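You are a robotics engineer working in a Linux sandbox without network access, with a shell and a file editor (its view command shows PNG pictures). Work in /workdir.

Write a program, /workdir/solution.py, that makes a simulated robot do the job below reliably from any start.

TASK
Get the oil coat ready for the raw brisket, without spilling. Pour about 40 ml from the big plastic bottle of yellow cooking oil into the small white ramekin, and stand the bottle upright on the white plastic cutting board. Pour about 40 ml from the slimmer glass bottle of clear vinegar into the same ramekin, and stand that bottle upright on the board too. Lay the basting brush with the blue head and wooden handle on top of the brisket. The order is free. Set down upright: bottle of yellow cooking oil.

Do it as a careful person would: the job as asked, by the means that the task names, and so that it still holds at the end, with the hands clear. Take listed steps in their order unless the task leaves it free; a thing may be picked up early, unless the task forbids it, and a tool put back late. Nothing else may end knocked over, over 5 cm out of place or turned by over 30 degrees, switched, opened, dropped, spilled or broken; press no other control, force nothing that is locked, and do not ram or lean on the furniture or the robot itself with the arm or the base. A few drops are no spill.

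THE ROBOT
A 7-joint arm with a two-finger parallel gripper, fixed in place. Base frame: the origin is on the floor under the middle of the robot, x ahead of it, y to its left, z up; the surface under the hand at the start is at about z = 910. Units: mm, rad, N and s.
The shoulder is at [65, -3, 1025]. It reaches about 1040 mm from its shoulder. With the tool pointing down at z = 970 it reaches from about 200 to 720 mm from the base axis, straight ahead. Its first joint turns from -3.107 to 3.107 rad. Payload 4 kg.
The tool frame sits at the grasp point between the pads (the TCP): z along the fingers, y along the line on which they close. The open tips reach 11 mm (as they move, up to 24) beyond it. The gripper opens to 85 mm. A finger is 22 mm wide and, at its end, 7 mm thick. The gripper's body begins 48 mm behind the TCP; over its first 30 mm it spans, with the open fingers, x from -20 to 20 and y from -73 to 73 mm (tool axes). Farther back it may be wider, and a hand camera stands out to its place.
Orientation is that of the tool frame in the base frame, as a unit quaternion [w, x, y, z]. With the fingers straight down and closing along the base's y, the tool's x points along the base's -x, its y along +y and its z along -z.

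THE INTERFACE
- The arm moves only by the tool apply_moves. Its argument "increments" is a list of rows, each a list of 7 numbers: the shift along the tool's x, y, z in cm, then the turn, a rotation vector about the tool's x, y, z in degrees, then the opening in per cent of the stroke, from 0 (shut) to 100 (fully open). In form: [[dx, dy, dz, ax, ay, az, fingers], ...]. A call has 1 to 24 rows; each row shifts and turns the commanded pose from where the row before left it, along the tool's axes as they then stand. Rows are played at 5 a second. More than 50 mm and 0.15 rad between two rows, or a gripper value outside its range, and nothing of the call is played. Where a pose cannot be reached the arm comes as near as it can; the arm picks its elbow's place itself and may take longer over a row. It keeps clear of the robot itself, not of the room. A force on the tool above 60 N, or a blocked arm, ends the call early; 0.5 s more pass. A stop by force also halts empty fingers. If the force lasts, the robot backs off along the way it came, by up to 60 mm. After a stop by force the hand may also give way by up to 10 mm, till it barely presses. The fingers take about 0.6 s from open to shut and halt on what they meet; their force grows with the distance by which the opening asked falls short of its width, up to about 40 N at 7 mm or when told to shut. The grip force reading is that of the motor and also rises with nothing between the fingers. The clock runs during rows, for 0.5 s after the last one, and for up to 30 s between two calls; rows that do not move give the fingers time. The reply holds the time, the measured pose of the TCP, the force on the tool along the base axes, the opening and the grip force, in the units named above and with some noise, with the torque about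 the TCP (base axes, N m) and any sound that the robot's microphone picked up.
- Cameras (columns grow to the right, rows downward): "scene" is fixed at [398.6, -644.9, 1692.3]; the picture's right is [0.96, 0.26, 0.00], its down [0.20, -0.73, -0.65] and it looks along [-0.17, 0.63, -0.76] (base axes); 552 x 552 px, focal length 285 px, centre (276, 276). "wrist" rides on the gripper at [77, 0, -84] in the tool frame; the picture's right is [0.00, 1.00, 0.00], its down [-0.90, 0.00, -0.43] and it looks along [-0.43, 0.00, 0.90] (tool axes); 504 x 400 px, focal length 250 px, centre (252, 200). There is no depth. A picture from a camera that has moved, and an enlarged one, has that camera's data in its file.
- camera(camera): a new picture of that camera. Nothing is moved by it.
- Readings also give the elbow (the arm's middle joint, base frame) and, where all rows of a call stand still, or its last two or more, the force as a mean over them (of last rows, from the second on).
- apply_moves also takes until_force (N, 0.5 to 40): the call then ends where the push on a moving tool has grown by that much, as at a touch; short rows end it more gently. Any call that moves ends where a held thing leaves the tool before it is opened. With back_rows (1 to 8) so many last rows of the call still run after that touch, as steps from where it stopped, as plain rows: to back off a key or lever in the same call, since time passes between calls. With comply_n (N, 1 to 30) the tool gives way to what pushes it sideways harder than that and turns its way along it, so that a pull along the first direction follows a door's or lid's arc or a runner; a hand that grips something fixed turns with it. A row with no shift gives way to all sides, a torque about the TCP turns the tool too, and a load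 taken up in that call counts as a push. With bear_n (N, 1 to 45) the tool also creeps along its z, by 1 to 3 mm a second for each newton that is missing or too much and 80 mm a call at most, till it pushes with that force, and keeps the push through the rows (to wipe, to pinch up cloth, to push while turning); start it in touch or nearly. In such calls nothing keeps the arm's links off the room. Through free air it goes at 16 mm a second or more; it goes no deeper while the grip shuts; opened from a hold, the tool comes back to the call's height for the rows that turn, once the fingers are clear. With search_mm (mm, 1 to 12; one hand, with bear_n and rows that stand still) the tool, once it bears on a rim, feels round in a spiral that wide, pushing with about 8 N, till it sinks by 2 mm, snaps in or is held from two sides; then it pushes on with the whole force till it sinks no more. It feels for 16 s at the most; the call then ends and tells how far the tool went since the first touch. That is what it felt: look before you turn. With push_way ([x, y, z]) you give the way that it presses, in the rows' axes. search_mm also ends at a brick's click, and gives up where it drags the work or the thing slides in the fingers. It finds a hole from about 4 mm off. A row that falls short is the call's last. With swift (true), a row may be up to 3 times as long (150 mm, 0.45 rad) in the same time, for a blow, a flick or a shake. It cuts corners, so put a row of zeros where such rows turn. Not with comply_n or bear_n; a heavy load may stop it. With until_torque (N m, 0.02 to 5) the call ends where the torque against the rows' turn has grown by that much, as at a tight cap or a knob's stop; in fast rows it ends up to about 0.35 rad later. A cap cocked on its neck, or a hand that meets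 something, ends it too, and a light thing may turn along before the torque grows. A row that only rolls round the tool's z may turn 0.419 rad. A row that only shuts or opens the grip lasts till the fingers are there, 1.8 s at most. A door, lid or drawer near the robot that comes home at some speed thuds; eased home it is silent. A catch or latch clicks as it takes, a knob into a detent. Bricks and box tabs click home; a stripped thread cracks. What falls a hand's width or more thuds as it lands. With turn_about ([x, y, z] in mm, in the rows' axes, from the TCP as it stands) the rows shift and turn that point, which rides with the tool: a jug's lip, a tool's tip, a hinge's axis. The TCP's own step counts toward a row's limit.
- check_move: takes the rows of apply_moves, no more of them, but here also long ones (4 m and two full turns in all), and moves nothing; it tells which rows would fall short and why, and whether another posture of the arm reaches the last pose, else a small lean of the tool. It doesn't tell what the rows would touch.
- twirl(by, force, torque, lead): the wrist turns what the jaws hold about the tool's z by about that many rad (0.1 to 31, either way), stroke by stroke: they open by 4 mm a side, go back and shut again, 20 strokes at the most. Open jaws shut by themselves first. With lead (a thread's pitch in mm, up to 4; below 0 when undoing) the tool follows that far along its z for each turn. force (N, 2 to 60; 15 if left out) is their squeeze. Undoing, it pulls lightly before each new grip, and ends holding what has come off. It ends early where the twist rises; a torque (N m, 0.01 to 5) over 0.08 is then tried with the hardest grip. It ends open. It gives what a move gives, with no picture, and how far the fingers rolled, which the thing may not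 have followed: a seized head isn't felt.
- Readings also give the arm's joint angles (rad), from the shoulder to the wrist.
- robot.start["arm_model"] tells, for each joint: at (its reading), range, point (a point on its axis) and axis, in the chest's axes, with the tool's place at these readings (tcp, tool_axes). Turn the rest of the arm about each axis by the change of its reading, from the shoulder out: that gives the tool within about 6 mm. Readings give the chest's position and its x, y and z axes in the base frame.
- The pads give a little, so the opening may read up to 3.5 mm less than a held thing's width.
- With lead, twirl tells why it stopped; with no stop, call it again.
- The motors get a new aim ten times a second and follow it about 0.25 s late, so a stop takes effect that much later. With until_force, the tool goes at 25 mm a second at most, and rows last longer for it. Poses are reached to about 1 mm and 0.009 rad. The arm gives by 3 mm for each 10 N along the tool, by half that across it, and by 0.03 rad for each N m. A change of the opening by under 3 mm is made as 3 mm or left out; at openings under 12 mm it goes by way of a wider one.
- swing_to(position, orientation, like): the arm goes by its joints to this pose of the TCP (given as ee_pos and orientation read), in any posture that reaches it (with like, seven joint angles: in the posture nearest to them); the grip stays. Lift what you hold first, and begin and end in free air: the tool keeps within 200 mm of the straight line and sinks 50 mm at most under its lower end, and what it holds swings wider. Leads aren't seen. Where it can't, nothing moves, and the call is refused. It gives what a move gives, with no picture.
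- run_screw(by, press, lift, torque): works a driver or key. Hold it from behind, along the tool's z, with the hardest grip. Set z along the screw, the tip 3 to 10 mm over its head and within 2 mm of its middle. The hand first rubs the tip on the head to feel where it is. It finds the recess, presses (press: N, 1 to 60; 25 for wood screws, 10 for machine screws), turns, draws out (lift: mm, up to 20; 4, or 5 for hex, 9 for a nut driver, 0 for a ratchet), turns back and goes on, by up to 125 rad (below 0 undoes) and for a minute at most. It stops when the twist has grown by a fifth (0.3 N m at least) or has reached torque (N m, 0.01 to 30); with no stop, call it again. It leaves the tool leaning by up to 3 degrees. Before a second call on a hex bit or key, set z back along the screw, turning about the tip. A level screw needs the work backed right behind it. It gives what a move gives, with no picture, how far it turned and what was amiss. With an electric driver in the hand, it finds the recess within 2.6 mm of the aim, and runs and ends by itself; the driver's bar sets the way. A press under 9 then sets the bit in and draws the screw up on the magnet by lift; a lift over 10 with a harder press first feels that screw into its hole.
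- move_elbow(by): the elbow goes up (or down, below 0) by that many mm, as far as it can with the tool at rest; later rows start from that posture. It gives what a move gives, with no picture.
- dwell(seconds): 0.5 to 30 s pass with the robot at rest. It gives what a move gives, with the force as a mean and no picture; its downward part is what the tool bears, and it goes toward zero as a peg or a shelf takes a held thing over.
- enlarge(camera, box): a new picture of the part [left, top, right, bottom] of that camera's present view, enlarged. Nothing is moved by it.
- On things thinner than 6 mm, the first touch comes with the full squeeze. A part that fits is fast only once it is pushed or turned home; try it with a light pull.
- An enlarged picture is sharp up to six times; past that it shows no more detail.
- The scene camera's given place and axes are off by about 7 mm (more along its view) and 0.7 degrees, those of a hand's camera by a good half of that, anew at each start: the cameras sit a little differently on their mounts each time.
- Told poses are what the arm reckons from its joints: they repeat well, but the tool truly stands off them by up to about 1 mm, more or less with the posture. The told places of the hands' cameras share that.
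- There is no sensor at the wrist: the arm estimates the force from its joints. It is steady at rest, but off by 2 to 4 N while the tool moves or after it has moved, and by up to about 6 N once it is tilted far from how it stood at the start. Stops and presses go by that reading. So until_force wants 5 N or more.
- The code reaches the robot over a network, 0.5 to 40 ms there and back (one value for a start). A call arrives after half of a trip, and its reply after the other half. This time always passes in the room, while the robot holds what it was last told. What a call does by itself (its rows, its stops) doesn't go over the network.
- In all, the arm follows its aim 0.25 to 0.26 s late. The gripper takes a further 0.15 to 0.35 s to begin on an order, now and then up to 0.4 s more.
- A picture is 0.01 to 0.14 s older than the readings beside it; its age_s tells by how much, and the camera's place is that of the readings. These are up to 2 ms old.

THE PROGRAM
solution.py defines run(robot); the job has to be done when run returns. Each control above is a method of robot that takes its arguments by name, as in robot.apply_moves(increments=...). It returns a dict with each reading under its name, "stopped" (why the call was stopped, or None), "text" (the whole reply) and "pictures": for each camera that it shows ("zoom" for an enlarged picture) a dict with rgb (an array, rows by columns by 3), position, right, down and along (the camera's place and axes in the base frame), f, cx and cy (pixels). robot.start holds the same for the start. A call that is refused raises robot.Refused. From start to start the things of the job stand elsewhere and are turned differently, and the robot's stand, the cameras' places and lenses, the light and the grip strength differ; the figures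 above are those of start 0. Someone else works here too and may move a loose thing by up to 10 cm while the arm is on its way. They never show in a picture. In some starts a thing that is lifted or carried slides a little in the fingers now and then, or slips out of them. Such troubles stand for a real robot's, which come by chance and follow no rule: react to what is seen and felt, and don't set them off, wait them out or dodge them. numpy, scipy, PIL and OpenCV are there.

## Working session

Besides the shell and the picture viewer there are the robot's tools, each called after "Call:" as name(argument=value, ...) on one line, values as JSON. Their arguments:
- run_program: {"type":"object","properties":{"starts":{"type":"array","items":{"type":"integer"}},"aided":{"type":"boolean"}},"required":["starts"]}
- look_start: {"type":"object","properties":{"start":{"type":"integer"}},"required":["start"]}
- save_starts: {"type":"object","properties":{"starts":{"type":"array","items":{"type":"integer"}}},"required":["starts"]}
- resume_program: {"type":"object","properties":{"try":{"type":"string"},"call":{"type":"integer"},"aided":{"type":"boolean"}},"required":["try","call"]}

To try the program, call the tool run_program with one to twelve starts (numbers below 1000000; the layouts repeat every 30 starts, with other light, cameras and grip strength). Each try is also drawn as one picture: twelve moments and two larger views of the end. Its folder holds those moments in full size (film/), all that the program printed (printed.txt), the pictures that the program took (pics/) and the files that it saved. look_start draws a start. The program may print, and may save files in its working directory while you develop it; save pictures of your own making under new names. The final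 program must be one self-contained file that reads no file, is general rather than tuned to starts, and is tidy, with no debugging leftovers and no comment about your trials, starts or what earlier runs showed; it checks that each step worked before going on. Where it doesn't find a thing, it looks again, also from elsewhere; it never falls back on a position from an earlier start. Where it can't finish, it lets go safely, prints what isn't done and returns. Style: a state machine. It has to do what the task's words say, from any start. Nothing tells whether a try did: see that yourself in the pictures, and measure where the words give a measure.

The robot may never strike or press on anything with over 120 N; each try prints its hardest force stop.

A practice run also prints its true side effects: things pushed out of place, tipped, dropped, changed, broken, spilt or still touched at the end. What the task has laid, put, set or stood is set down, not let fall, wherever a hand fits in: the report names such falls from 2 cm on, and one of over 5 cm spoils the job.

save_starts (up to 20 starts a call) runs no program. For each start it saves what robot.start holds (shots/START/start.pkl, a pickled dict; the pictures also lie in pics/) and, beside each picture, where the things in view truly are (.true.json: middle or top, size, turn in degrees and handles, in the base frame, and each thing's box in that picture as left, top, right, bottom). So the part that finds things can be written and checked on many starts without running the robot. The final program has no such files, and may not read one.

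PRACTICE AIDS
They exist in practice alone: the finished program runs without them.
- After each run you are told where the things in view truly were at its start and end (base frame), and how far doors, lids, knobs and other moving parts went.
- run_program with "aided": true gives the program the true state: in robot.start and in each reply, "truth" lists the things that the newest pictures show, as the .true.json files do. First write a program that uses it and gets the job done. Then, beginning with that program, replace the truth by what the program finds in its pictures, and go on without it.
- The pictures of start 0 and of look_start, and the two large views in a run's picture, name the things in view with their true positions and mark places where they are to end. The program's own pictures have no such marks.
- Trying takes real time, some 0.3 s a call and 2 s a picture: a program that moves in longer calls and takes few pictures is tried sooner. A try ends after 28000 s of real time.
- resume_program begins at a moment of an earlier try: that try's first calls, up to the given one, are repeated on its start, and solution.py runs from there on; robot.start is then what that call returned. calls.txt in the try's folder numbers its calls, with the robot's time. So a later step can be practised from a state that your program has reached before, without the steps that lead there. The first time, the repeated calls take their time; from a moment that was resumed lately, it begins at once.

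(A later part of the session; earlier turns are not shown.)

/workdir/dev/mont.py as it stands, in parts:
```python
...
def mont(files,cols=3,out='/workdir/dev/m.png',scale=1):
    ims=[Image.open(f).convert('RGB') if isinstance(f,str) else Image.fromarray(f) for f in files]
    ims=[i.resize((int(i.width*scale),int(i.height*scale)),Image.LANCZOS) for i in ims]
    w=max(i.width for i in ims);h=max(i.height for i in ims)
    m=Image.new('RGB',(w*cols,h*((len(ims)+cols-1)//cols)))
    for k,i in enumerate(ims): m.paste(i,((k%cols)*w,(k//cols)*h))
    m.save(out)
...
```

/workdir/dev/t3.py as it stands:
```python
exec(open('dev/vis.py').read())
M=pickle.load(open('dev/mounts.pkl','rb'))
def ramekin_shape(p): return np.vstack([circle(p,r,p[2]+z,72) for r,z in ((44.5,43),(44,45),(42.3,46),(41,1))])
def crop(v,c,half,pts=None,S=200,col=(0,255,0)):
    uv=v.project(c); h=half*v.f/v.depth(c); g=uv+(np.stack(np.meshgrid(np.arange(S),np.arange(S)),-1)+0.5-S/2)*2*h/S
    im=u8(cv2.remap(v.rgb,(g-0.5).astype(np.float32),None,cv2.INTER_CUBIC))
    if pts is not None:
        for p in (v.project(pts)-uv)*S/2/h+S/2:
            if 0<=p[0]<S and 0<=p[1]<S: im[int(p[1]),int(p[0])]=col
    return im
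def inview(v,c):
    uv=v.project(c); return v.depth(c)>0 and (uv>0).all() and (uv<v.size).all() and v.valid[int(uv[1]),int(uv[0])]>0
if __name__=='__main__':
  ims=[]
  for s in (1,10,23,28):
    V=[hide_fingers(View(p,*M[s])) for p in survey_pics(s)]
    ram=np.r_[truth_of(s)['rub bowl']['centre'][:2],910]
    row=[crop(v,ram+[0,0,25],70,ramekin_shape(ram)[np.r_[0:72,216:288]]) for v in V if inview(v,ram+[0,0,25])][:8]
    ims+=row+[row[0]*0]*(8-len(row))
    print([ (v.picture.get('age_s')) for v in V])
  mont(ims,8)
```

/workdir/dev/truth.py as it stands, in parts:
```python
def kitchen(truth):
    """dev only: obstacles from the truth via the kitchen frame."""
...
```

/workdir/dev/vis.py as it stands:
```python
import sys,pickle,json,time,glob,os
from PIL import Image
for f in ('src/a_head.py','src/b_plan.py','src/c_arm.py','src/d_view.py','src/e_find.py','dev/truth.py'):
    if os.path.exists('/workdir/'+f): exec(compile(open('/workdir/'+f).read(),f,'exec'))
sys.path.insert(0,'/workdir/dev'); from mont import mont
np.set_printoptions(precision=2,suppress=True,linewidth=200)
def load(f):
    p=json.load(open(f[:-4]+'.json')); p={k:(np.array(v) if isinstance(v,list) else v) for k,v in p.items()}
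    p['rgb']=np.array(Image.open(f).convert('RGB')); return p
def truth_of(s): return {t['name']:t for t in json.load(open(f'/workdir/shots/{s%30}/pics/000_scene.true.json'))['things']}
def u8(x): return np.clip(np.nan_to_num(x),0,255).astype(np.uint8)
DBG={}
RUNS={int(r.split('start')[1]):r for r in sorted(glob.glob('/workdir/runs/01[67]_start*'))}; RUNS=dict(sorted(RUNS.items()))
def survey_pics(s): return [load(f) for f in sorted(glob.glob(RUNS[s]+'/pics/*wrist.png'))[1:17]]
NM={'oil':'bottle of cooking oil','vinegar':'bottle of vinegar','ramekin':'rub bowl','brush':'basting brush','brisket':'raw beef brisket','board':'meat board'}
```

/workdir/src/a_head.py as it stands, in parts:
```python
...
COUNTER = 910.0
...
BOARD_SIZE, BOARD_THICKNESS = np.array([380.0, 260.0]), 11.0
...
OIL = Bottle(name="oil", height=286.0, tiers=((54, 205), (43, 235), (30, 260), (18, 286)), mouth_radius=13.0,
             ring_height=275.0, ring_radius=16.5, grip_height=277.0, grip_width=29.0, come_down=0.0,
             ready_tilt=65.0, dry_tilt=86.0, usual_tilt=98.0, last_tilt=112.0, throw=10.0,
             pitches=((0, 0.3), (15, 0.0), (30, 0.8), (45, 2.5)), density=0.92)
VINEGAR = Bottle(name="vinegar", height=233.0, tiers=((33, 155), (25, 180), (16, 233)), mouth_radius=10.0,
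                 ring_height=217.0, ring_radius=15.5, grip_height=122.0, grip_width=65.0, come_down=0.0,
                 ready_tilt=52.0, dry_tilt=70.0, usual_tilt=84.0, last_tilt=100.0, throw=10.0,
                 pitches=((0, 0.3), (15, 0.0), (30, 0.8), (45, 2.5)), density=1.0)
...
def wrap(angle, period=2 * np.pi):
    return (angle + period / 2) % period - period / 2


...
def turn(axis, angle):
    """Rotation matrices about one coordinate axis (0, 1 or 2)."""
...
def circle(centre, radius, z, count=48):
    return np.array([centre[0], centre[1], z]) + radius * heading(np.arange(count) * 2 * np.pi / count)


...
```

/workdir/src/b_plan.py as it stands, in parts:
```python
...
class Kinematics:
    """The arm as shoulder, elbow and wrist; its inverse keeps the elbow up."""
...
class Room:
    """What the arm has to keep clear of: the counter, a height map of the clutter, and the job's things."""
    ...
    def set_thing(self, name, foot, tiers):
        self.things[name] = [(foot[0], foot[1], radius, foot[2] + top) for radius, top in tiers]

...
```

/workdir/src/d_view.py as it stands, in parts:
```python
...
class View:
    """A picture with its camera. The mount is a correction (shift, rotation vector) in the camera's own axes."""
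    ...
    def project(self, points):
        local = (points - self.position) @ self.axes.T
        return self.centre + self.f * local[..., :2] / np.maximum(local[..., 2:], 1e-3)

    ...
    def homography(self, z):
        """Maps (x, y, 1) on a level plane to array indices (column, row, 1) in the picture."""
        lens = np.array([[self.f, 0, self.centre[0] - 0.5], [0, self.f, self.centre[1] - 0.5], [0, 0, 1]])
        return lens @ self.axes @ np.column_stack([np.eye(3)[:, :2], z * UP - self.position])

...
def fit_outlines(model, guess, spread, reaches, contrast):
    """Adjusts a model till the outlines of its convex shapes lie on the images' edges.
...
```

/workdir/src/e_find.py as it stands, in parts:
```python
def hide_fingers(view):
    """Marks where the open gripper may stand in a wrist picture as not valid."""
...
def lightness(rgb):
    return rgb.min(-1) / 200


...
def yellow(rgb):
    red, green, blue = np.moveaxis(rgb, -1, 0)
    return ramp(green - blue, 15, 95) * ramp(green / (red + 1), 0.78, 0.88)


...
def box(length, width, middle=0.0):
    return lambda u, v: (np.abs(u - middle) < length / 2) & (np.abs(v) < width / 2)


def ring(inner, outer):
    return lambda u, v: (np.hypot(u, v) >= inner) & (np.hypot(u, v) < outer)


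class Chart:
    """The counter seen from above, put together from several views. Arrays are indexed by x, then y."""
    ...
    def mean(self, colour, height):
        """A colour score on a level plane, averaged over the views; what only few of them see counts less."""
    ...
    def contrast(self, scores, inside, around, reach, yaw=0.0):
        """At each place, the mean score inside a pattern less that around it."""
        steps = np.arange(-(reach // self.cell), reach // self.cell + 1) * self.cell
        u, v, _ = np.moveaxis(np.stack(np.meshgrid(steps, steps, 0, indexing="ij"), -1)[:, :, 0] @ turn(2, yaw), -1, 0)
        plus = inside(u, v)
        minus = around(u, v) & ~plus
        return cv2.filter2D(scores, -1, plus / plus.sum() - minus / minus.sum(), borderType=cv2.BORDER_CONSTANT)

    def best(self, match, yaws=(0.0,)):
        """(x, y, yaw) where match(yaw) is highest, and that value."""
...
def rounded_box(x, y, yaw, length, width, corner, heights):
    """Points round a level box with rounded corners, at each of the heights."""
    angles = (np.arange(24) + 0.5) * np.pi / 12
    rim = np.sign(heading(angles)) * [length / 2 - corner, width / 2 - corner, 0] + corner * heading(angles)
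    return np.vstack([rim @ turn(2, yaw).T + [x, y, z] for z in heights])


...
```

```bash
cd /workdir; cat >> src/e_find.py <<'E'


def on_board(board, places, margin=0.0):
    local = (places - board[:2]) @ turn(2, board[2])[:2, :2]
    return np.all(np.abs(local) < BOARD_SIZE / 2 - margin, axis=-1)


def find_bottle(views, bottle, board):
    """The foot of a standing bottle, by the ring on its neck and what lies under that; and how sure it is."""
    chart = Chart(views, 2.5)

    def match(base):
        if bottle is OIL:
            top = chart.contrast(chart.mean(green, base + bottle.ring_height + 4), ring(0, 15), ring(20, 30), 32)
            low = chart.contrast(chart.mean(yellow, base + 22), ring(0, 42), ring(65, 85), 86)
        else:
            top = 2 * chart.contrast(chart.mean(blue, base + bottle.ring_height), ring(12, 16.5), ring(5, 24), 26)
            low = 0.15 + chart.contrast(chart.mean(blue, base + 70), ring(0, 30), ring(55, 80), 82)
        return np.sqrt(np.maximum(top, 0) * np.maximum(low, 0))

    scores = np.where(on_board(board, chart.places()), match(BOARD_THICKNESS), match(0.0))
    DBG['scores']=scores; DBG['chart']=chart
    (x, y, _), score = chart.best(lambda _: scores)
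    return np.array([x, y, COUNTER + BOARD_THICKNESS * on_board(board, np.array([x, y]))]), score


def find_faces(views, foot):
    """The turn of the square oil bottle, from the outline of the oil in it."""
    images = [yellow(view.rgb) for view in views]

    def model(params):
        x, y, yaw, width, depth = params
        points = rounded_box(x, y, yaw, width, width, 20.0, (foot[2] + 4, foot[2] + depth))
        return [(view, image, points) for view, image in zip(views, images)]

    fits = [fit_outlines(model, [*foot[:2], yaw, 92.0, 30.0], np.array([3, 3, 0.5, 4, 15]), (12, 6, 4), 0.1)
            for yaw in np.radians([0, 30, 60])]
    DBG['fits']=fits
    return max(fits, key=lambda fit: fit[1])[0][2]


def find_brush(chart, height, yaws):
    """(x, y, yaw) of the brush's middle, the yaw pointing to its head; and how sure it is."""
    head, handle = chart.mean(blue, height), chart.mean(wood, height)

    def match(yaw):
        blues = chart.contrast(head, box(48, 32, 79), box(76, 60, 79), 125, yaw)
        woods = chart.contrast(handle, box(152, 14, -25), box(176, 44, -25), 125, yaw)
        return np.sqrt(np.maximum(blues, 0) * np.maximum(woods, 0))

    return chart.best(match, yaws)


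def find_brisket(views):
    """(x, y, yaw) of the middle and long axis of the brisket's top, and how sure it is."""
    chart = Chart(views, 5.0)
    scores = chart.mean(meat, 38.0)
    (x, y, _), score = chart.best(lambda _: chart.contrast(scores, ring(0, 85), ring(170, 220), 220))
    parts, _ = ndimage.label(ndimage.binary_opening(scores > 0.5 * score, iterations=3))
    places = chart.places()
    near = parts[np.hypot(places[..., 0] - x, places[..., 1] - y) < 40].max()
    if near == 0:
        return np.array([x, y, 0.0]), 0.0
    places = places[ndimage.binary_fill_holes(parts == near)]
    axis = np.linalg.eigh(np.cov(places.T))[1][:, 1]
    DBG['area']=len(places)*25
    return np.array([*places.mean(0), np.arctan2(axis[1], axis[0])]), score
E
cat > dev/t7.py <<'E'
exec(open('dev/t3.py').read().split("if __name__")[0])
for s in RUNS:
    V=[hide_fingers(View(p,*M[s])) for p in survey_pics(s)]; T=truth_of(s); t0=time.process_time()
    bd=np.r_[T['meat board']['top'][:2],np.radians(T['meat board']['yaw'])]; out=[]
    for b in (OIL,VINEGAR):
        tr=np.r_[T[NM[b.name]]['centre'][:2],910]; f,sc=find_bottle(V,b,bd)
        pl=DBG['chart'].places(); second=DBG['scores'][np.linalg.norm(pl-tr[:2],axis=2)>25].max()
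        out+=[b.name,f-tr,round(float(sc),2),round(float(second),2)]
        if b is OIL:
            y=find_faces(V,f); out+=[round(np.degrees(wrap(y-np.radians(T[NM['oil']]['yaw']),np.pi/2)),1),max(DBG['fits'],key=lambda f:f[1])[0][3:],[round(float(f[1]),2) for f in DBG['fits']]]
    t1=time.process_time()
    p,sc=find_brush(Chart(V,3.0),8,np.radians(np.arange(0,360,5)))
    if NM['brush'] in T: out+=['brush',p[:2]-T[NM['brush']]['centre'][:2],round(np.degrees(wrap(p[2]-np.radians(T[NM['brush']]['yaw']))),1),round(float(sc),2)]
    t2=time.process_time()
    p,sc=find_brisket(V); H,Rk,o=kitchen(list(T.values())); out+=['meat',(p[:2]-o)@Rk,round(np.degrees(wrap(p[2]-bd[2]+np.pi/2,np.pi))),round(float(sc),2),DBG['area']]
    print(s,*out,round(t1-t0,1),round(t2-t1,1))
E
python3 dev/t7.py
```

```text
1 oil [-3.5 -1.   0. ] 0.64 0.03 1.5 [90.23 42.7 ] [0.67, 0.65, 0.29] vinegar [-1.  -3.5  0. ] 0.3 0.21 brush [-7. -7.] 0.0 0.52 meat [ 546.11 -224.98] -25 0.83 51500 1.9 2.2
2 oil [-2.  -1.5  0. ] 0.66 0.07 1.1 [90.43 41.09] [0.5, 0.71, 0.71] vinegar [-1.5 -2.   0. ] 0.44 0.27 brush [ 4. -6.] -1.0 0.58 meat [ 544.77 -222.72] -21 0.8 54050 2.1 2.6
4 oil [ 2.  -7.5  0. ] 0.67 0.21 0.5 [89.38 43.61] [0.57, 0.58, 0.36] vinegar [ 1.  -1.5  0. ] 0.35 0.27 brush [ 4. -7.] 0.0 0.58 meat [ 532.31 -226.74] -20 0.88 55500 2.3 2.2
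7 oil [-1. -1.  0.] 0.7 0.06 -2.1 [91.12 40.1 ] [0.62, 0.66, 0.66] vinegar [-2.   0.5  0. ] 0.38 0.21 brush [-2. -6.] 0.0 0.56 meat [ 537.39 -226.36] -21 0.86 55150 2.5 3.0
10 oil [ 4. -3.  0.] 0.7 0.07 -1.3 [91.67 38.61] [0.62, 0.62, 0.29] vinegar [ 3. -1.  0.] 0.35 0.21 brush [-1. -5.] 0.0 0.54 meat [ 544.97 -224.71] -21 0.8 54625 2.6 2.8
15 oil [ 1.5 -1.   0. ] 0.66 0.07 -1.8 [91.51 38.12] [0.54, 0.62, 0.62] vinegar [1.5 1.5 0. ] 0.32 0.22 brush [ 0. -6.] 0.0 0.56 meat [ 540.62 -224.48] -20 0.85 55450 2.7 2.7
16 oil [ 1.5 -1.   0. ] 0.64 0.1 2.4 [90.73 41.63] [0.64, 0.61, 0.58] vinegar [ 2.5 -0.5  0. ] 0.38 0.23 brush [3. 8.] 0.0 0.63 meat [ 543.08 -227.23] -21 0.84 55275 2.6 2.8
20 oil [0.5 0.  0. ] 0.59 0.06 1.4 [91.08 40.98] [0.57, 0.59, 0.21] vinegar [2. 1. 0.] 0.37 0.23 brush [-4.  1.] 0.0 0.6 meat [ 540.46 -226.  ] -20 0.87 55750 2.7 3.0
21 oil [ 1. -2.  0.] 0.64 0.04 -1.1 [90.95 37.26] [0.64, 0.53, 0.53] vinegar [-0.5 -1.5  0. ] 0.54 0.28 brush [ 0. -7.] 0.0 0.64 meat [ 541.11 -228.41] -23 0.86 55650 2.7 3.0
23 oil [ 1.5 -3.5  0. ] 0.62 0.05 1.8 [91.15 40.84] [0.57, 0.55, 0.54] vinegar [ 2.5 -0.5  0. ] 0.37 0.27 brush [-1. -8.] 0.0 0.55 meat [ 539.49 -225.5 ] -21 0.89 55075 2.7 2.8
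28 oil [-3.  -2.5  0. ] 0.62 0.07 -0.2 [90.84 39.55] [0.7, 0.69, 0.24] vinegar [-0.5 -2.   0. ] 0.34 0.25 brush [-5. -5.] 0.0 0.6 meat [ 542.02 -224.78] -21 0.83 55225 2.6 3.0
```

```bash
cd /workdir; sed -i 's/box(48, 32, 79), box(76, 60, 79)/box(54, 32, 74), box(82, 60, 74)/; s/box(152, 14, -25), box(176, 44, -25), 125/box(150, 14, -29), box(174, 44, -29), 125/' src/e_find.py; cat > dev/t8.py <<'E'
exec(open('dev/t3.py').read().split("if __name__")[0])
A=[];B=[];C=[];D=[]
for s in RUNS:
    V=[hide_fingers(View(p,*M[s])) for p in survey_pics(s)]; T=truth_of(s)
    bd=np.r_[T['meat board']['top'][:2],np.radians(T['meat board']['yaw'])]; H,Rk,o=kitchen(list(T.values()))
    tr=np.r_[T[NM['vinegar']]['centre'][:2],910]; f,sc=find_bottle(V,VINEGAR,bd)
    pl=DBG['chart'].places(); S=DBG['scores']*(np.linalg.norm(pl-tr[:2],axis=2)>25); p2=pl[np.unravel_index(S.argmax(),S.shape)]
    print(s,(p2-o)@Rk,p2-tr[:2])
    for p,L,L2 in ((tr[:2],A,C),(p2,B,D)):
        ch=Chart(V,0.5,p-40,(80,80)); L.append(u8(np.repeat(ch.mean(blue,217)[...,None],3,2)*500))
        L2.append(u8(np.dstack([ch.mean(lambda x:x[...,i],217) for i in range(3)])*1.5))
mont(A+C+B+D,len(A))
E
python3 dev/t8.py
```

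```text
1 [-520.65  565.66] [-383.5  846.5]
2 [-486.71  441.21] [-396.5  785.5]
4 [ 312.67 -923.86] [ 736.  -791.5]
7 [-337.5  632.5] [-689.5  430.5]
10 [404.6  241.45] [ -4.5 -26. ]
15 [-317.5  637.5] [-673.5  461.5]
16 [ 497.5 -937.5] [  107.5 -1200.5]
20 [ 445.  -937.5] [  102.  -1141.5]
21 [610.  217.5] [ -8.  -26.5]
23 [-435.  430.] [-775.  202.]
28 [-556.36 -188.47] [-988.   350.5]
```

View /workdir/dev/m.png

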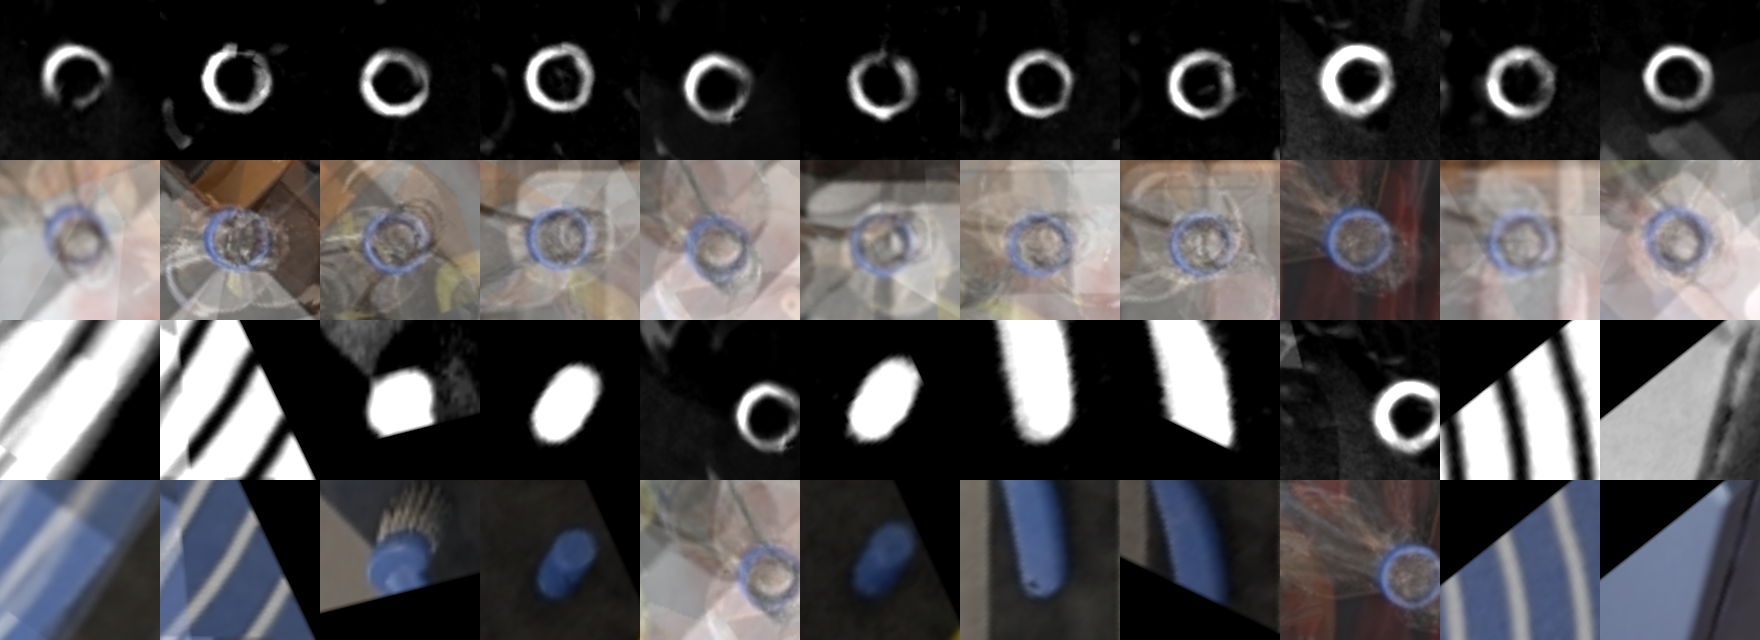

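```bash
cd /workdir; python3 - <<'E'
s=open('src/e_find.py').read()
a=s.index("        if bottle is OIL:\n            top"); b=s.index("    scores = np.where(on_board")
s=s[:a]+'''        if bottle is VINEGAR:
            neck = chart.mean(blue, base + bottle.ring_height)
            return 1.5 * np.minimum(chart.contrast(neck, ring(12, 17), ring(0, 9), 18),
                                    chart.contrast(neck, ring(12, 17), ring(20, 28), 30))
        return np.minimum(chart.contrast(chart.mean(green, base + bottle.ring_height + 4), ring(0, 15), ring(20, 30), 32),
                          chart.contrast(chart.mean(yellow, base + 22), ring(0, 42), ring(65, 85), 86))

'''+s[b:]
s+='''

def sweep_heights(view, others):
    """For every other pixel of a view, the height of what it shows, by the level plane on which the other views agree."""
    def shrink(image):
        return cv2.resize(image, None, fx=0.5, fy=0.5, interpolation=cv2.INTER_AREA)

    def features(view):
        tone = shrink(np.log(view.rgb + 12))
        return np.dstack([tone - 0.7 * cv2.GaussianBlur(tone, (0, 0), 3), shrink(view.valid)])

    halve = np.array([[0.5, 0, -0.25], [0, 0.5, -0.25], [0, 0, 1]])
    above = view.position[2] - COUNTER
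    heights = above - 1 / (1 / above + np.arange(-14, 46) * 7.5e-5)
    own, theirs = features(view), [features(other) for other in others]
    costs = np.zeros((len(heights), *own.shape[:2]), np.float32)
    for level, height in enumerate(heights):
        back = np.linalg.inv(halve @ view.homography(COUNTER + height))
        unlike = []
        for other, image in zip(others, theirs):
            warped = cv2.warpPerspective(image, halve @ other.homography(COUNTER + height) @ back, own.shape[1::-1],
                                         flags=cv2.INTER_LINEAR | cv2.WARP_INVERSE_MAP)
            difference = cv2.transform(cv2.absdiff(warped, own), np.array([[1, 1, 1, 30]]) / 3)
            unlike.append(cv2.GaussianBlur(np.minimum(difference, 0.15), (0, 0), 1.6))
        costs[level] = np.sort(unlike, axis=0)[:2].mean(0)
    return heights, costs
'''
open('src/e_find.py','w').write(s)
E
python3 dev/t7.py | cut -c1-150
cat > dev/t9.py <<'E'
exec(open('dev/t3.py').read().split("if __name__")[0])
ims=[]
for s,i in ((15,3),(15,5),(21,3),(2,6)):
    V=[hide_fingers(View(p,*M[s])) for p in survey_pics(s)]; v=V[i]; t0=time.process_time()
    oth=sorted([o for o in V if np.linalg.norm(o.position-v.position)>60],key=lambda o:np.linalg.norm(o.position-v.position))[:6]
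    hs,c=sweep_heights(v,oth); print(hs[[0,1,13,15,-2,-1]],time.process_time()-t0)
    z=hs[c.argmin(0)]; cm=lambda x:cv2.resize(cv2.applyColorMap(u8(x),cv2.COLORMAP_TURBO)[...,::-1],None,fx=2,fy=2,interpolation=0)
    ims+=[u8(v.rgb),cm((z+60)*0.65),cm(c.min(0)*2500),cm((c[14]-c.min(0))*5000)]
mont(ims,4)
E
python3 dev/t9.py
```

```text
1 oil [-3.5 -1.   0. ] 0.58 0.02 1.5 [90.23 42.7 ] [0.67, 0.65, 0.29] vinegar [-1. -1.  0.] 0.33 0.11 brush [-1. -1.] 0.0 0.55 meat [ 546.11 -224.98] 
2 oil [-2.  -1.5  0. ] 0.61 0.06 1.1 [90.43 41.09] [0.5, 0.71, 0.71] vinegar [-1.5 -2.   0. ] 0.51 0.19 brush [ 1. -3.] -1.0 0.62 meat [ 544.77 -222.7
4 oil [ 2.  -7.5  0. ] 0.61 0.07 0.5 [89.38 43.61] [0.57, 0.58, 0.36] vinegar [ 1.  -1.5  0. ] 0.48 0.12 brush [ 1. -4.] 0.0 0.59 meat [ 532.31 -226.7
7 oil [-1.  -3.5  0. ] 0.65 0.05 -1.9 [91.11 40.47] [0.61, 0.66, 0.66] vinegar [-2.   0.5  0. ] 0.5 0.21 brush [-2.  0.] 0.0 0.58 meat [ 537.39 -226.3
10 oil [ 4. -3.  0.] 0.67 0.04 -1.3 [91.67 38.61] [0.62, 0.62, 0.29] vinegar [ 3. -1.  0.] 0.4 0.13 brush [5. 1.] 0.0 0.55 meat [ 544.97 -224.71] -21 
15 oil [ 1.5 -1.   0. ] 0.6 0.06 -1.8 [91.51 38.12] [0.54, 0.62, 0.62] vinegar [1.5 1.5 0. ] 0.38 0.18 brush [0. 3.] 0.0 0.58 meat [ 540.62 -224.48] -
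16 oil [ 1.5 -1.   0. ] 0.58 0.07 2.4 [90.73 41.63] [0.64, 0.61, 0.58] vinegar [ 2.5 -0.5  0. ] 0.45 0.19 brush [3. 2.] 0.0 0.66 meat [ 543.08 -227.23
20 oil [-2. -5.  0.] 0.56 0.04 1.2 [91.26 41.06] [0.57, 0.6, 0.19] vinegar [2. 1. 0.] 0.46 0.19 brush [5. 1.] 0.0 0.62 meat [ 540.46 -226.  ] -20 0.87
21 oil [ 1. -2.  0.] 0.61 0.03 -1.1 [90.95 37.26] [0.64, 0.53, 0.53] vinegar [-0.5 -1.5  0. ] 0.78 0.27 brush [0. 2.] 0.0 0.66 meat [ 541.11 -228.41] 
23 oil [ 1.5 -3.5  0. ] 0.54 0.04 1.8 [91.15 40.84] [0.57, 0.55, 0.54] vinegar [ 2.5 -0.5  0. ] 0.45 0.24 brush [-1.  1.] 0.0 0.57 meat [ 539.49 -225.
28 oil [-3. -5.  0.] 0.56 0.05 -0.1 [90.92 39.17] [0.7, 0.69, 0.26] vinegar [-0.5 -2.   0. ] 0.44 0.22 brush [1. 1.] 0.0 0.62 meat [ 542.02 -224.78] -
[-1012.21  -838.6    -28.13    25.71   397.33   400.32] 0.827276172
[-1014.09  -840.04   -28.16    25.74   397.59   400.58] 0.815704671
[-905.63 -756.61  -26.42   24.21  381.32  384.25] 0.8021943229999997
[-963.54 -801.32  -27.36   25.04  390.24  393.2 ] 0.8109273620000002
```

View /workdir/dev/m.png

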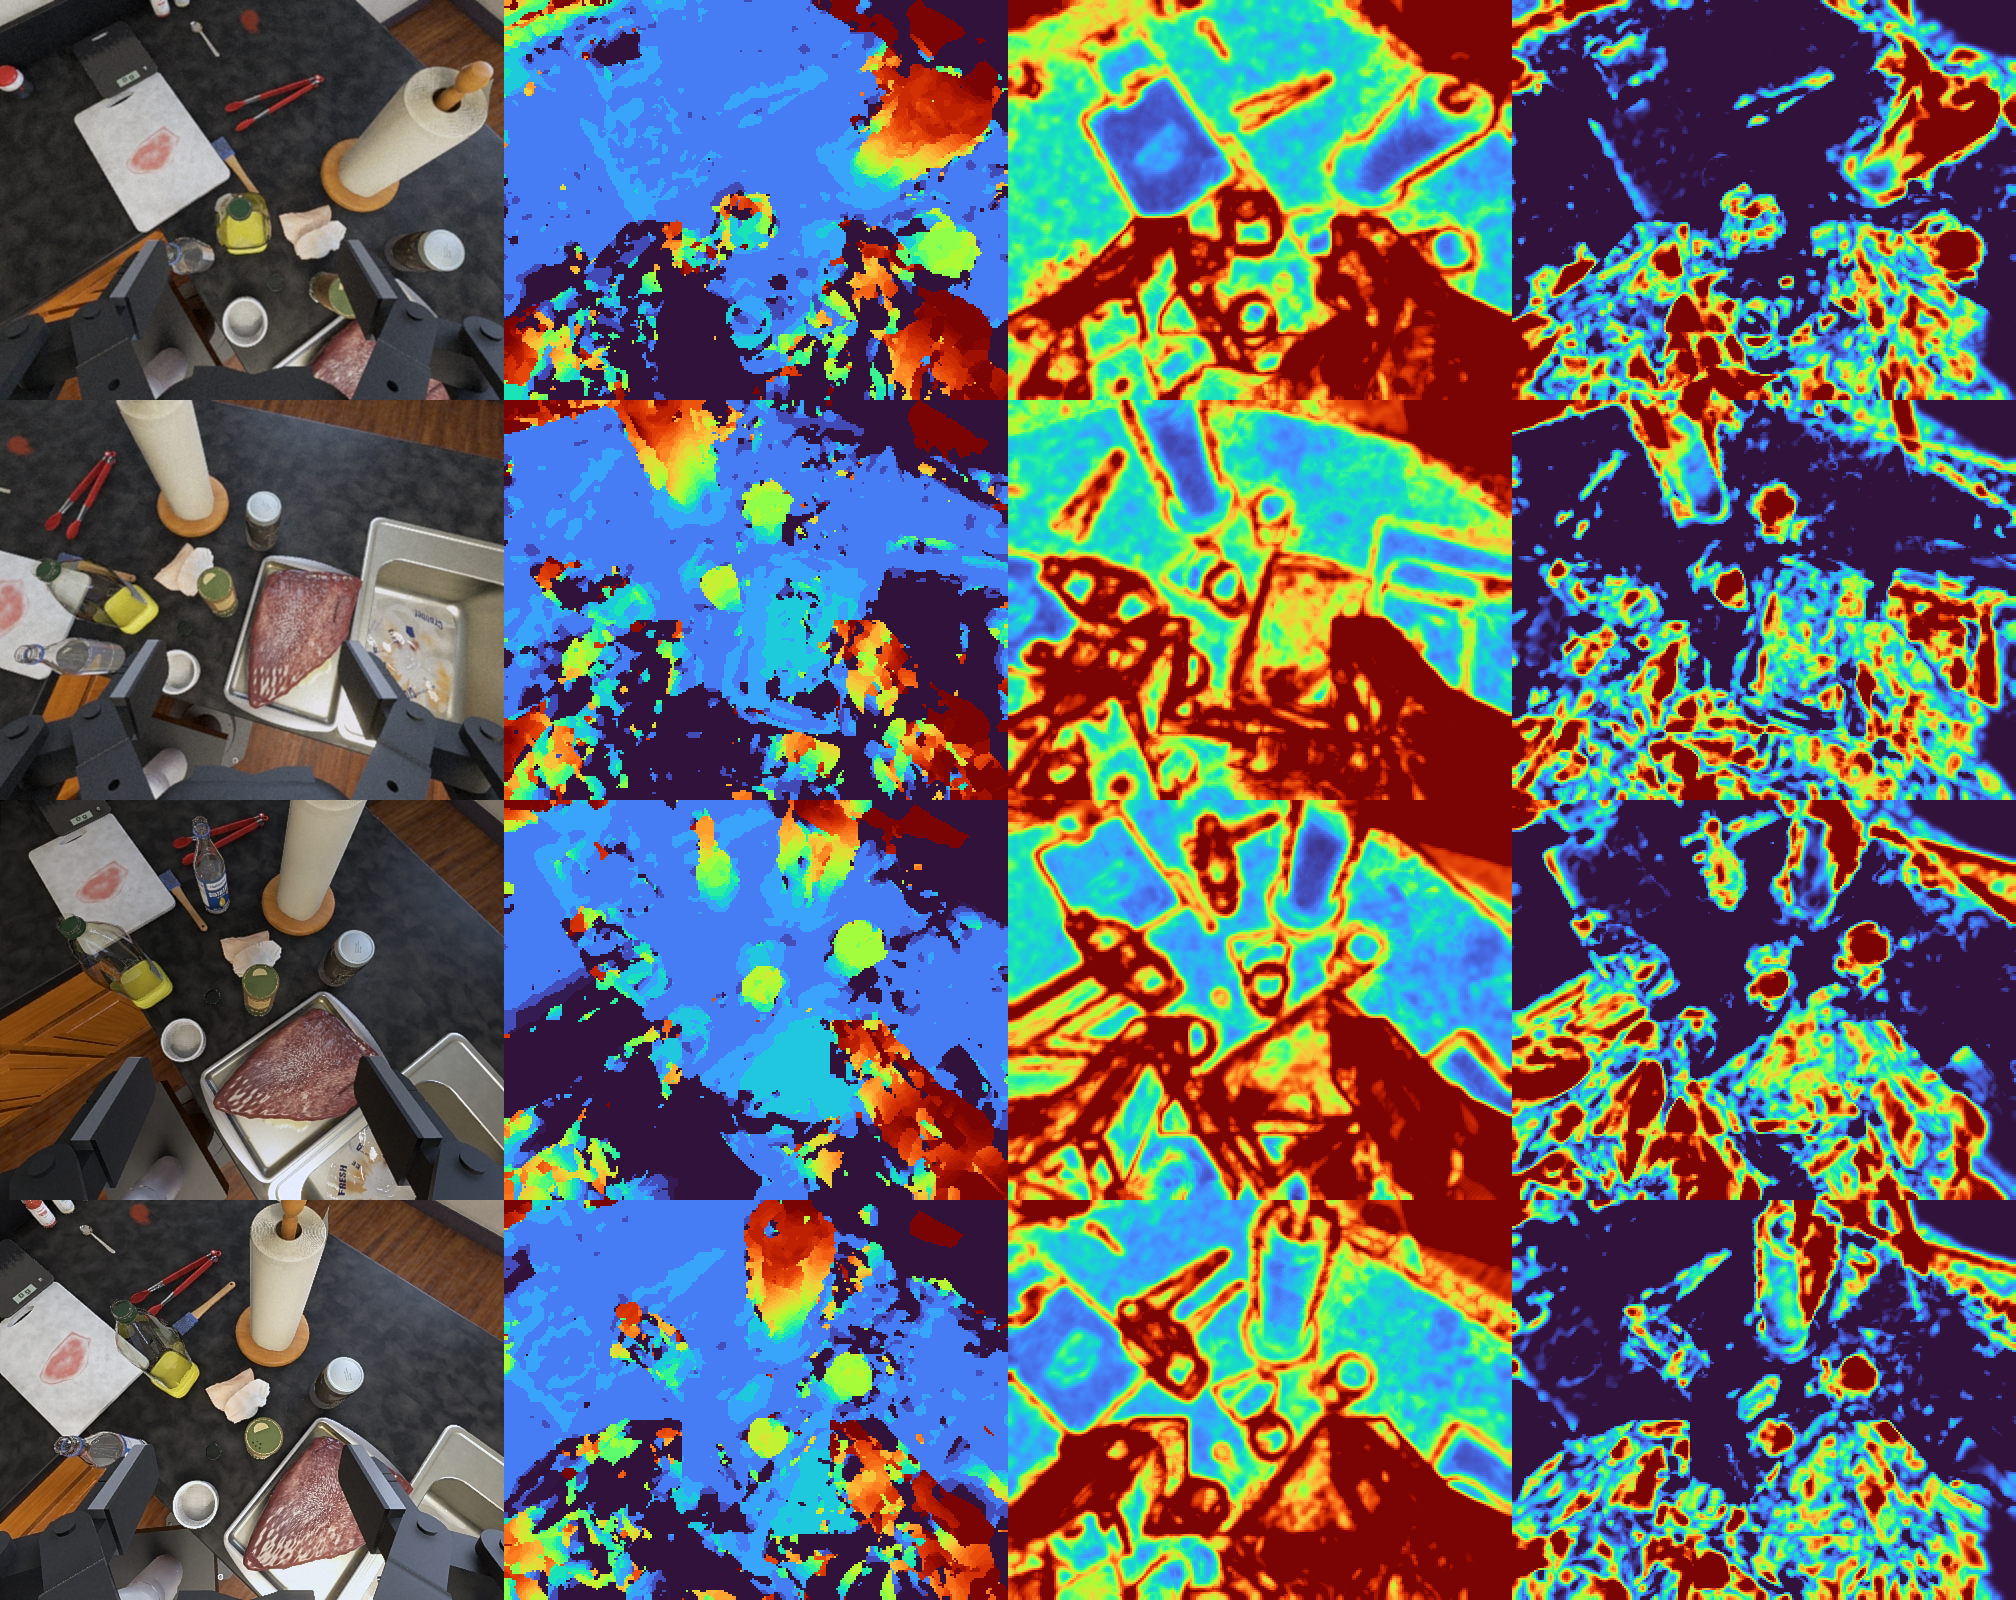

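```bash
cd /workdir; python3 - <<'E'
s=open('src/e_find.py').read()
s=s[:s.index('def sweep_heights')]+'''def sweep_heights(view, others):
    """At half size, the height of what each pixel shows: that of the level plane on which other views agree best."""
    def features(view):
        tone, valid = (cv2.resize(image, None, fx=0.5, fy=0.5, interpolation=cv2.INTER_AREA)
                       for image in (np.log(view.rgb + 12), view.valid))
        return np.dstack([tone - 0.7 * cv2.GaussianBlur(tone, (0, 0), 3), valid])

    halve = np.array([[0.5, 0, -0.25], [0, 0.5, -0.25], [0, 0, 1]])
    above = view.position[2] - COUNTER
    heights = np.r_[-COUNTER, -600, -400, -250, -150, -90, -50, -22, above * (1 - 0.981 ** np.arange(52))]
    own, theirs = features(view), [features(other) for other in others]
    costs = []
    for height in heights:
        back = np.linalg.inv(halve @ view.homography(COUNTER + height))
        best = second = 1.0
        for other, image in zip(others, theirs):
            warped = cv2.warpPerspective(image, halve @ other.homography(COUNTER + height) @ back, own.shape[1::-1],
                                         flags=cv2.INTER_LINEAR | cv2.WARP_INVERSE_MAP)
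            unlike = cv2.transform(cv2.absdiff(warped, own), np.array([[1, 1, 1, 30]]) / 3)
            unlike = cv2.GaussianBlur(np.minimum(unlike, 0.15), (0, 0), 1.4)
            best, second = np.minimum(best, unlike), np.minimum(second, np.maximum(best, unlike))
        costs.append((best + second) / 2 + 0.004 * (abs(height) > 15))
    sure = (np.min(costs, axis=0) < 0.13) & (own[..., 3] > 0.99)
    return np.where(sure, heights[np.argmin(costs, axis=0)], np.nan).astype(np.float32)


def map_clutter(views, things, shoulder):
    """The height of what stands on each cell of the counter, leaving out the things whose shapes are known."""
    chart = Chart(views, Room.CELL)
    grid = np.array([[0, Room.CELL, chart.corner[0]], [Room.CELL, 0, chart.corner[1]], [0, 0, 1]])
    halve = np.array([[0.5, 0, -0.25], [0, 0.5, -0.25], [0, 0, 1]])
    levels = (np.arange(38) + 0.5) * Room.CELL
    solid = np.zeros((len(levels), *chart.shape))
    for view in views:
        apart = np.array([np.linalg.norm(other.position - view.position) for other in views])
        heights = sweep_heights(view, [views[index] for index in np.argsort(apart) if apart[index] > 60][:6])
        for tiers in things.values():
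            points = np.vstack([circle((x, y), radius + 4, z, 12) for x, y, radius, top in tiers for z in (COUNTER, top)])
            if view.depth(points).min() > 15:
                cv2.fillConvexPoly(heights, cv2.convexHull((view.project(points) / 2).astype(np.int32)), np.nan)
        for votes, level in zip(solid, levels):
            seen = cv2.warpPerspective(heights, halve @ view.homography(COUNTER + level) @ grid, chart.shape[::-1],
                                       flags=cv2.INTER_NEAREST | cv2.WARP_INVERSE_MAP, borderValue=np.nan)
            votes += np.where(seen < level, -1, 1.5 * (seen < level + 45))
    places = chart.places()
    open_air = np.linalg.norm(places - shoulder[:2], axis=-1) < 260
    for (x, y, radius, _), *_ in things.values():
        open_air |= np.linalg.norm(places - [x, y], axis=-1) < radius + 25
    solid += np.where(open_air, -2.0, 0.1)
    heights = Room.CELL * np.concatenate([0 * solid[:1], np.cumsum(solid, axis=0)]).argmax(0)
    return ndimage.median_filter(heights, 3)
'''
open('src/e_find.py','w').write(s)
E
cat > dev/t9.py <<'E'
exec(open('dev/t3.py').read().split("if __name__")[0])
st=pickle.load(open('shots/0/start.pkl','rb')); kin=Kinematics(st)
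ims=[];HS={}
for s in map(int,sys.argv[1:]):
    V=[hide_fingers(View(p,*M[s])) for p in survey_pics(s)]; t0=time.process_time(); T=truth_of(s); room=Room(kin)
    for b in (OIL,VINEGAR): room.set_thing(b.name,np.r_[T[NM[b.name]]['centre'][:2],910],b.tiers)
    room.set_thing('ramekin',np.r_[T[NM['ramekin']]['centre'][:2],910],[(45,46)])
    Hm=map_clutter(V,room.things,kin.shoulder); H,Rk,o=kitchen(list(T.values())); print(time.process_time()-t0); np.save(f'dev/H{s}.npy',Hm)
    cm=lambda x:cv2.resize(cv2.applyColorMap(u8(255*np.sqrt(x[::-1,::-1]/380)),cv2.COLORMAP_TURBO)[...,::-1],None,fx=4,fy=4,interpolation=0)
    im=np.ascontiguousarray(cm(Hm))
    for t in room.things.values(): cv2.circle(im,(int((1095-t[0][1])*0.4),int((1095-t[0][0])*0.4)),int(t[0][2]*0.4),(255,255,255))
    e=cv2.resize((H[::-1,::-1]>20).astype(np.uint8),None,fx=4,fy=4,interpolation=0); im[cv2.erode(e,None)!=e]=0
    ims+=[im]
mont(ims,2)
E
python3 dev/t9.py 15 21 2 4
```

```text
12.111141995
18.15594339
15.483776284000001
13.277622785999995
```

View /workdir/dev/m.png

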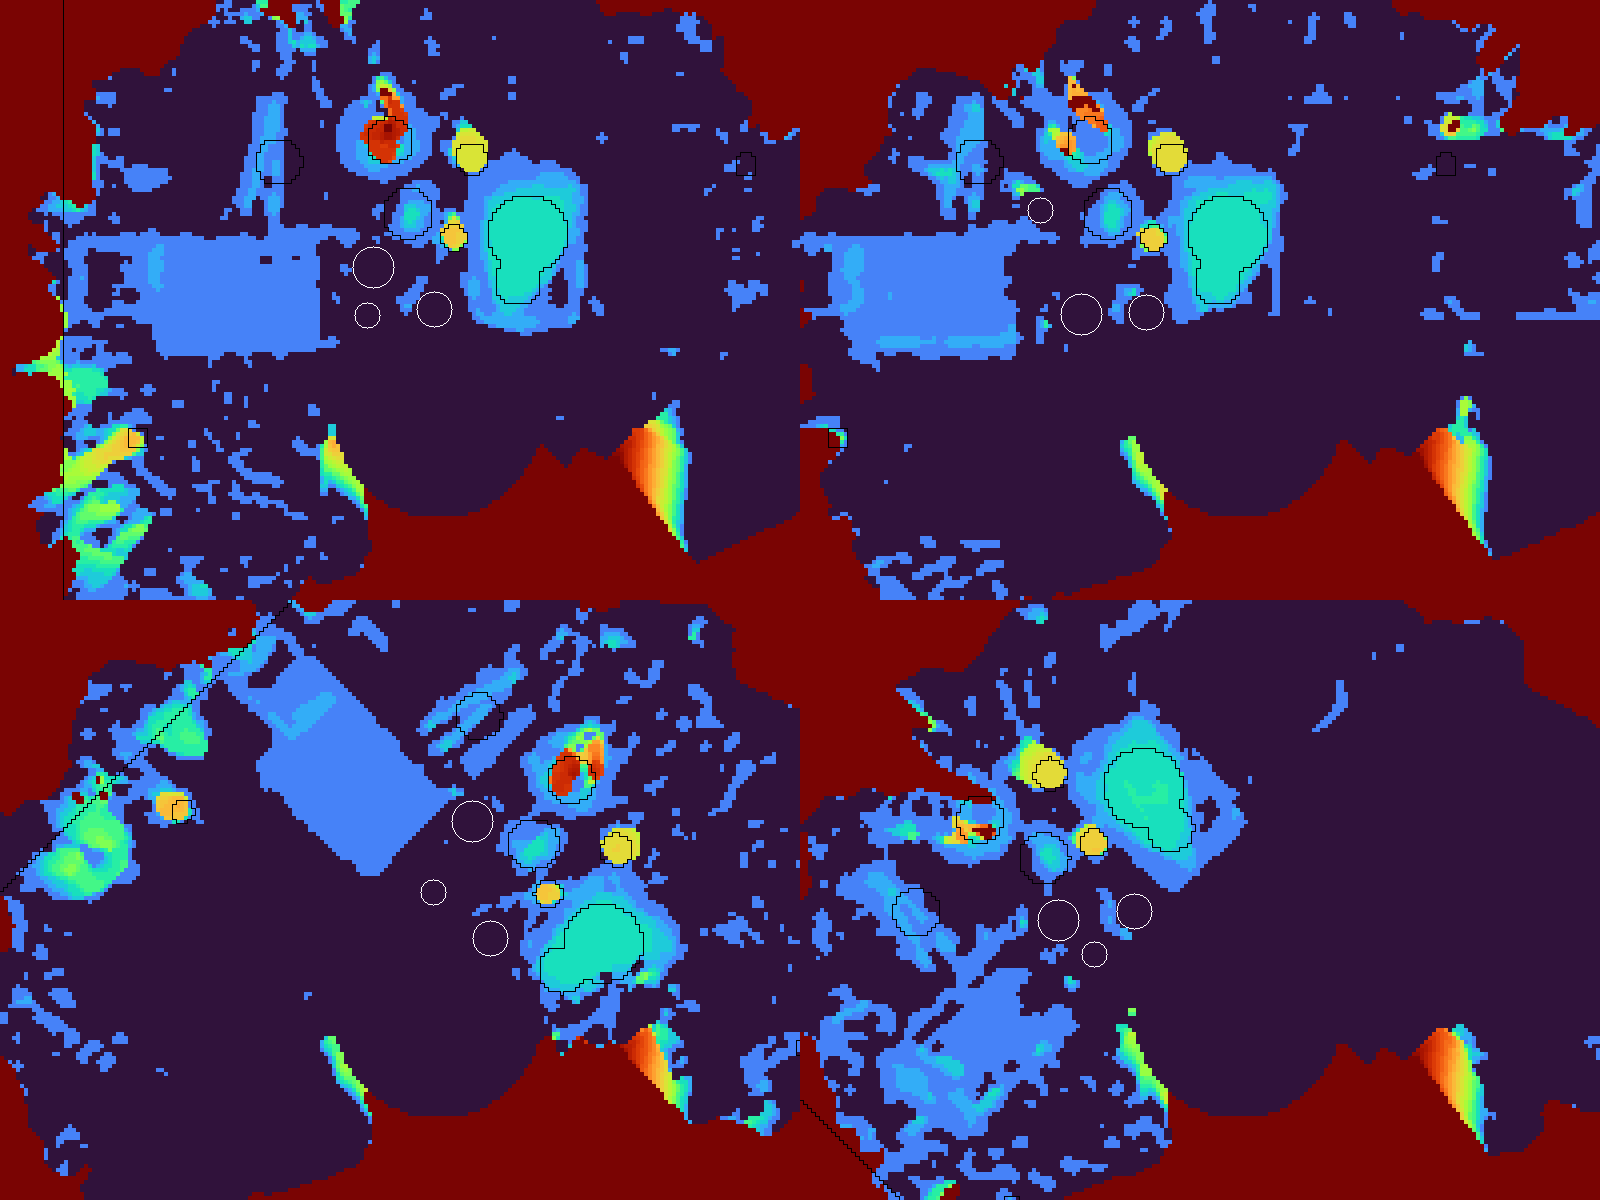

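```bash
cd /workdir; python3 - <<'E'
s=open('src/e_find.py').read()
a=s.index("    sure = (np.min(costs"); b=s.index("def map_clutter")
s=s[:a]+'''    costs = np.array(costs)
    found, least = heights[costs.argmin(0)], costs.min(0)
    higher = np.where(heights[:, None, None] > np.maximum(found, 0) + 40, costs, 1).min(0)
    dark = cv2.resize(lightness(view.rgb), own.shape[1::-1], interpolation=cv2.INTER_AREA) < 0.4
    sure = (least < 0.13) & (own[..., 3] > 0.99) & (dark | (higher > 1.4 * least + 0.005))
    return np.where(sure, found, np.nan).astype(np.float32)


'''+s[b:]
s=s.replace("def map_clutter(views, things, shoulder)","def map_clutter(views, things, board, shoulder)")
s=s.replace("open_air = np.linalg.norm(places - shoulder[:2], axis=-1) < 260","open_air = on_board(board, places) | (np.linalg.norm(places - shoulder[:2], axis=-1) < 260)").replace("np.where(open_air, -2.0, 0.1)","np.where(open_air, -1.0, 0.25)")
open('src/e_find.py','w').write(s)
E
sed -i "s/Hm=map_clutter(V,room.things,kin.shoulder)/Hm=map_clutter(V,room.things,np.r_[T['meat board']['top'][:2],np.radians(T['meat board']['yaw'])],kin.shoulder)/" dev/t9.py; python3 dev/t9.py 15 21 2 4 20 28
```

```text
16.660586971
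15.697452335000001
14.358700346000006
15.365444765
17.262512963
13.683928800000004
```

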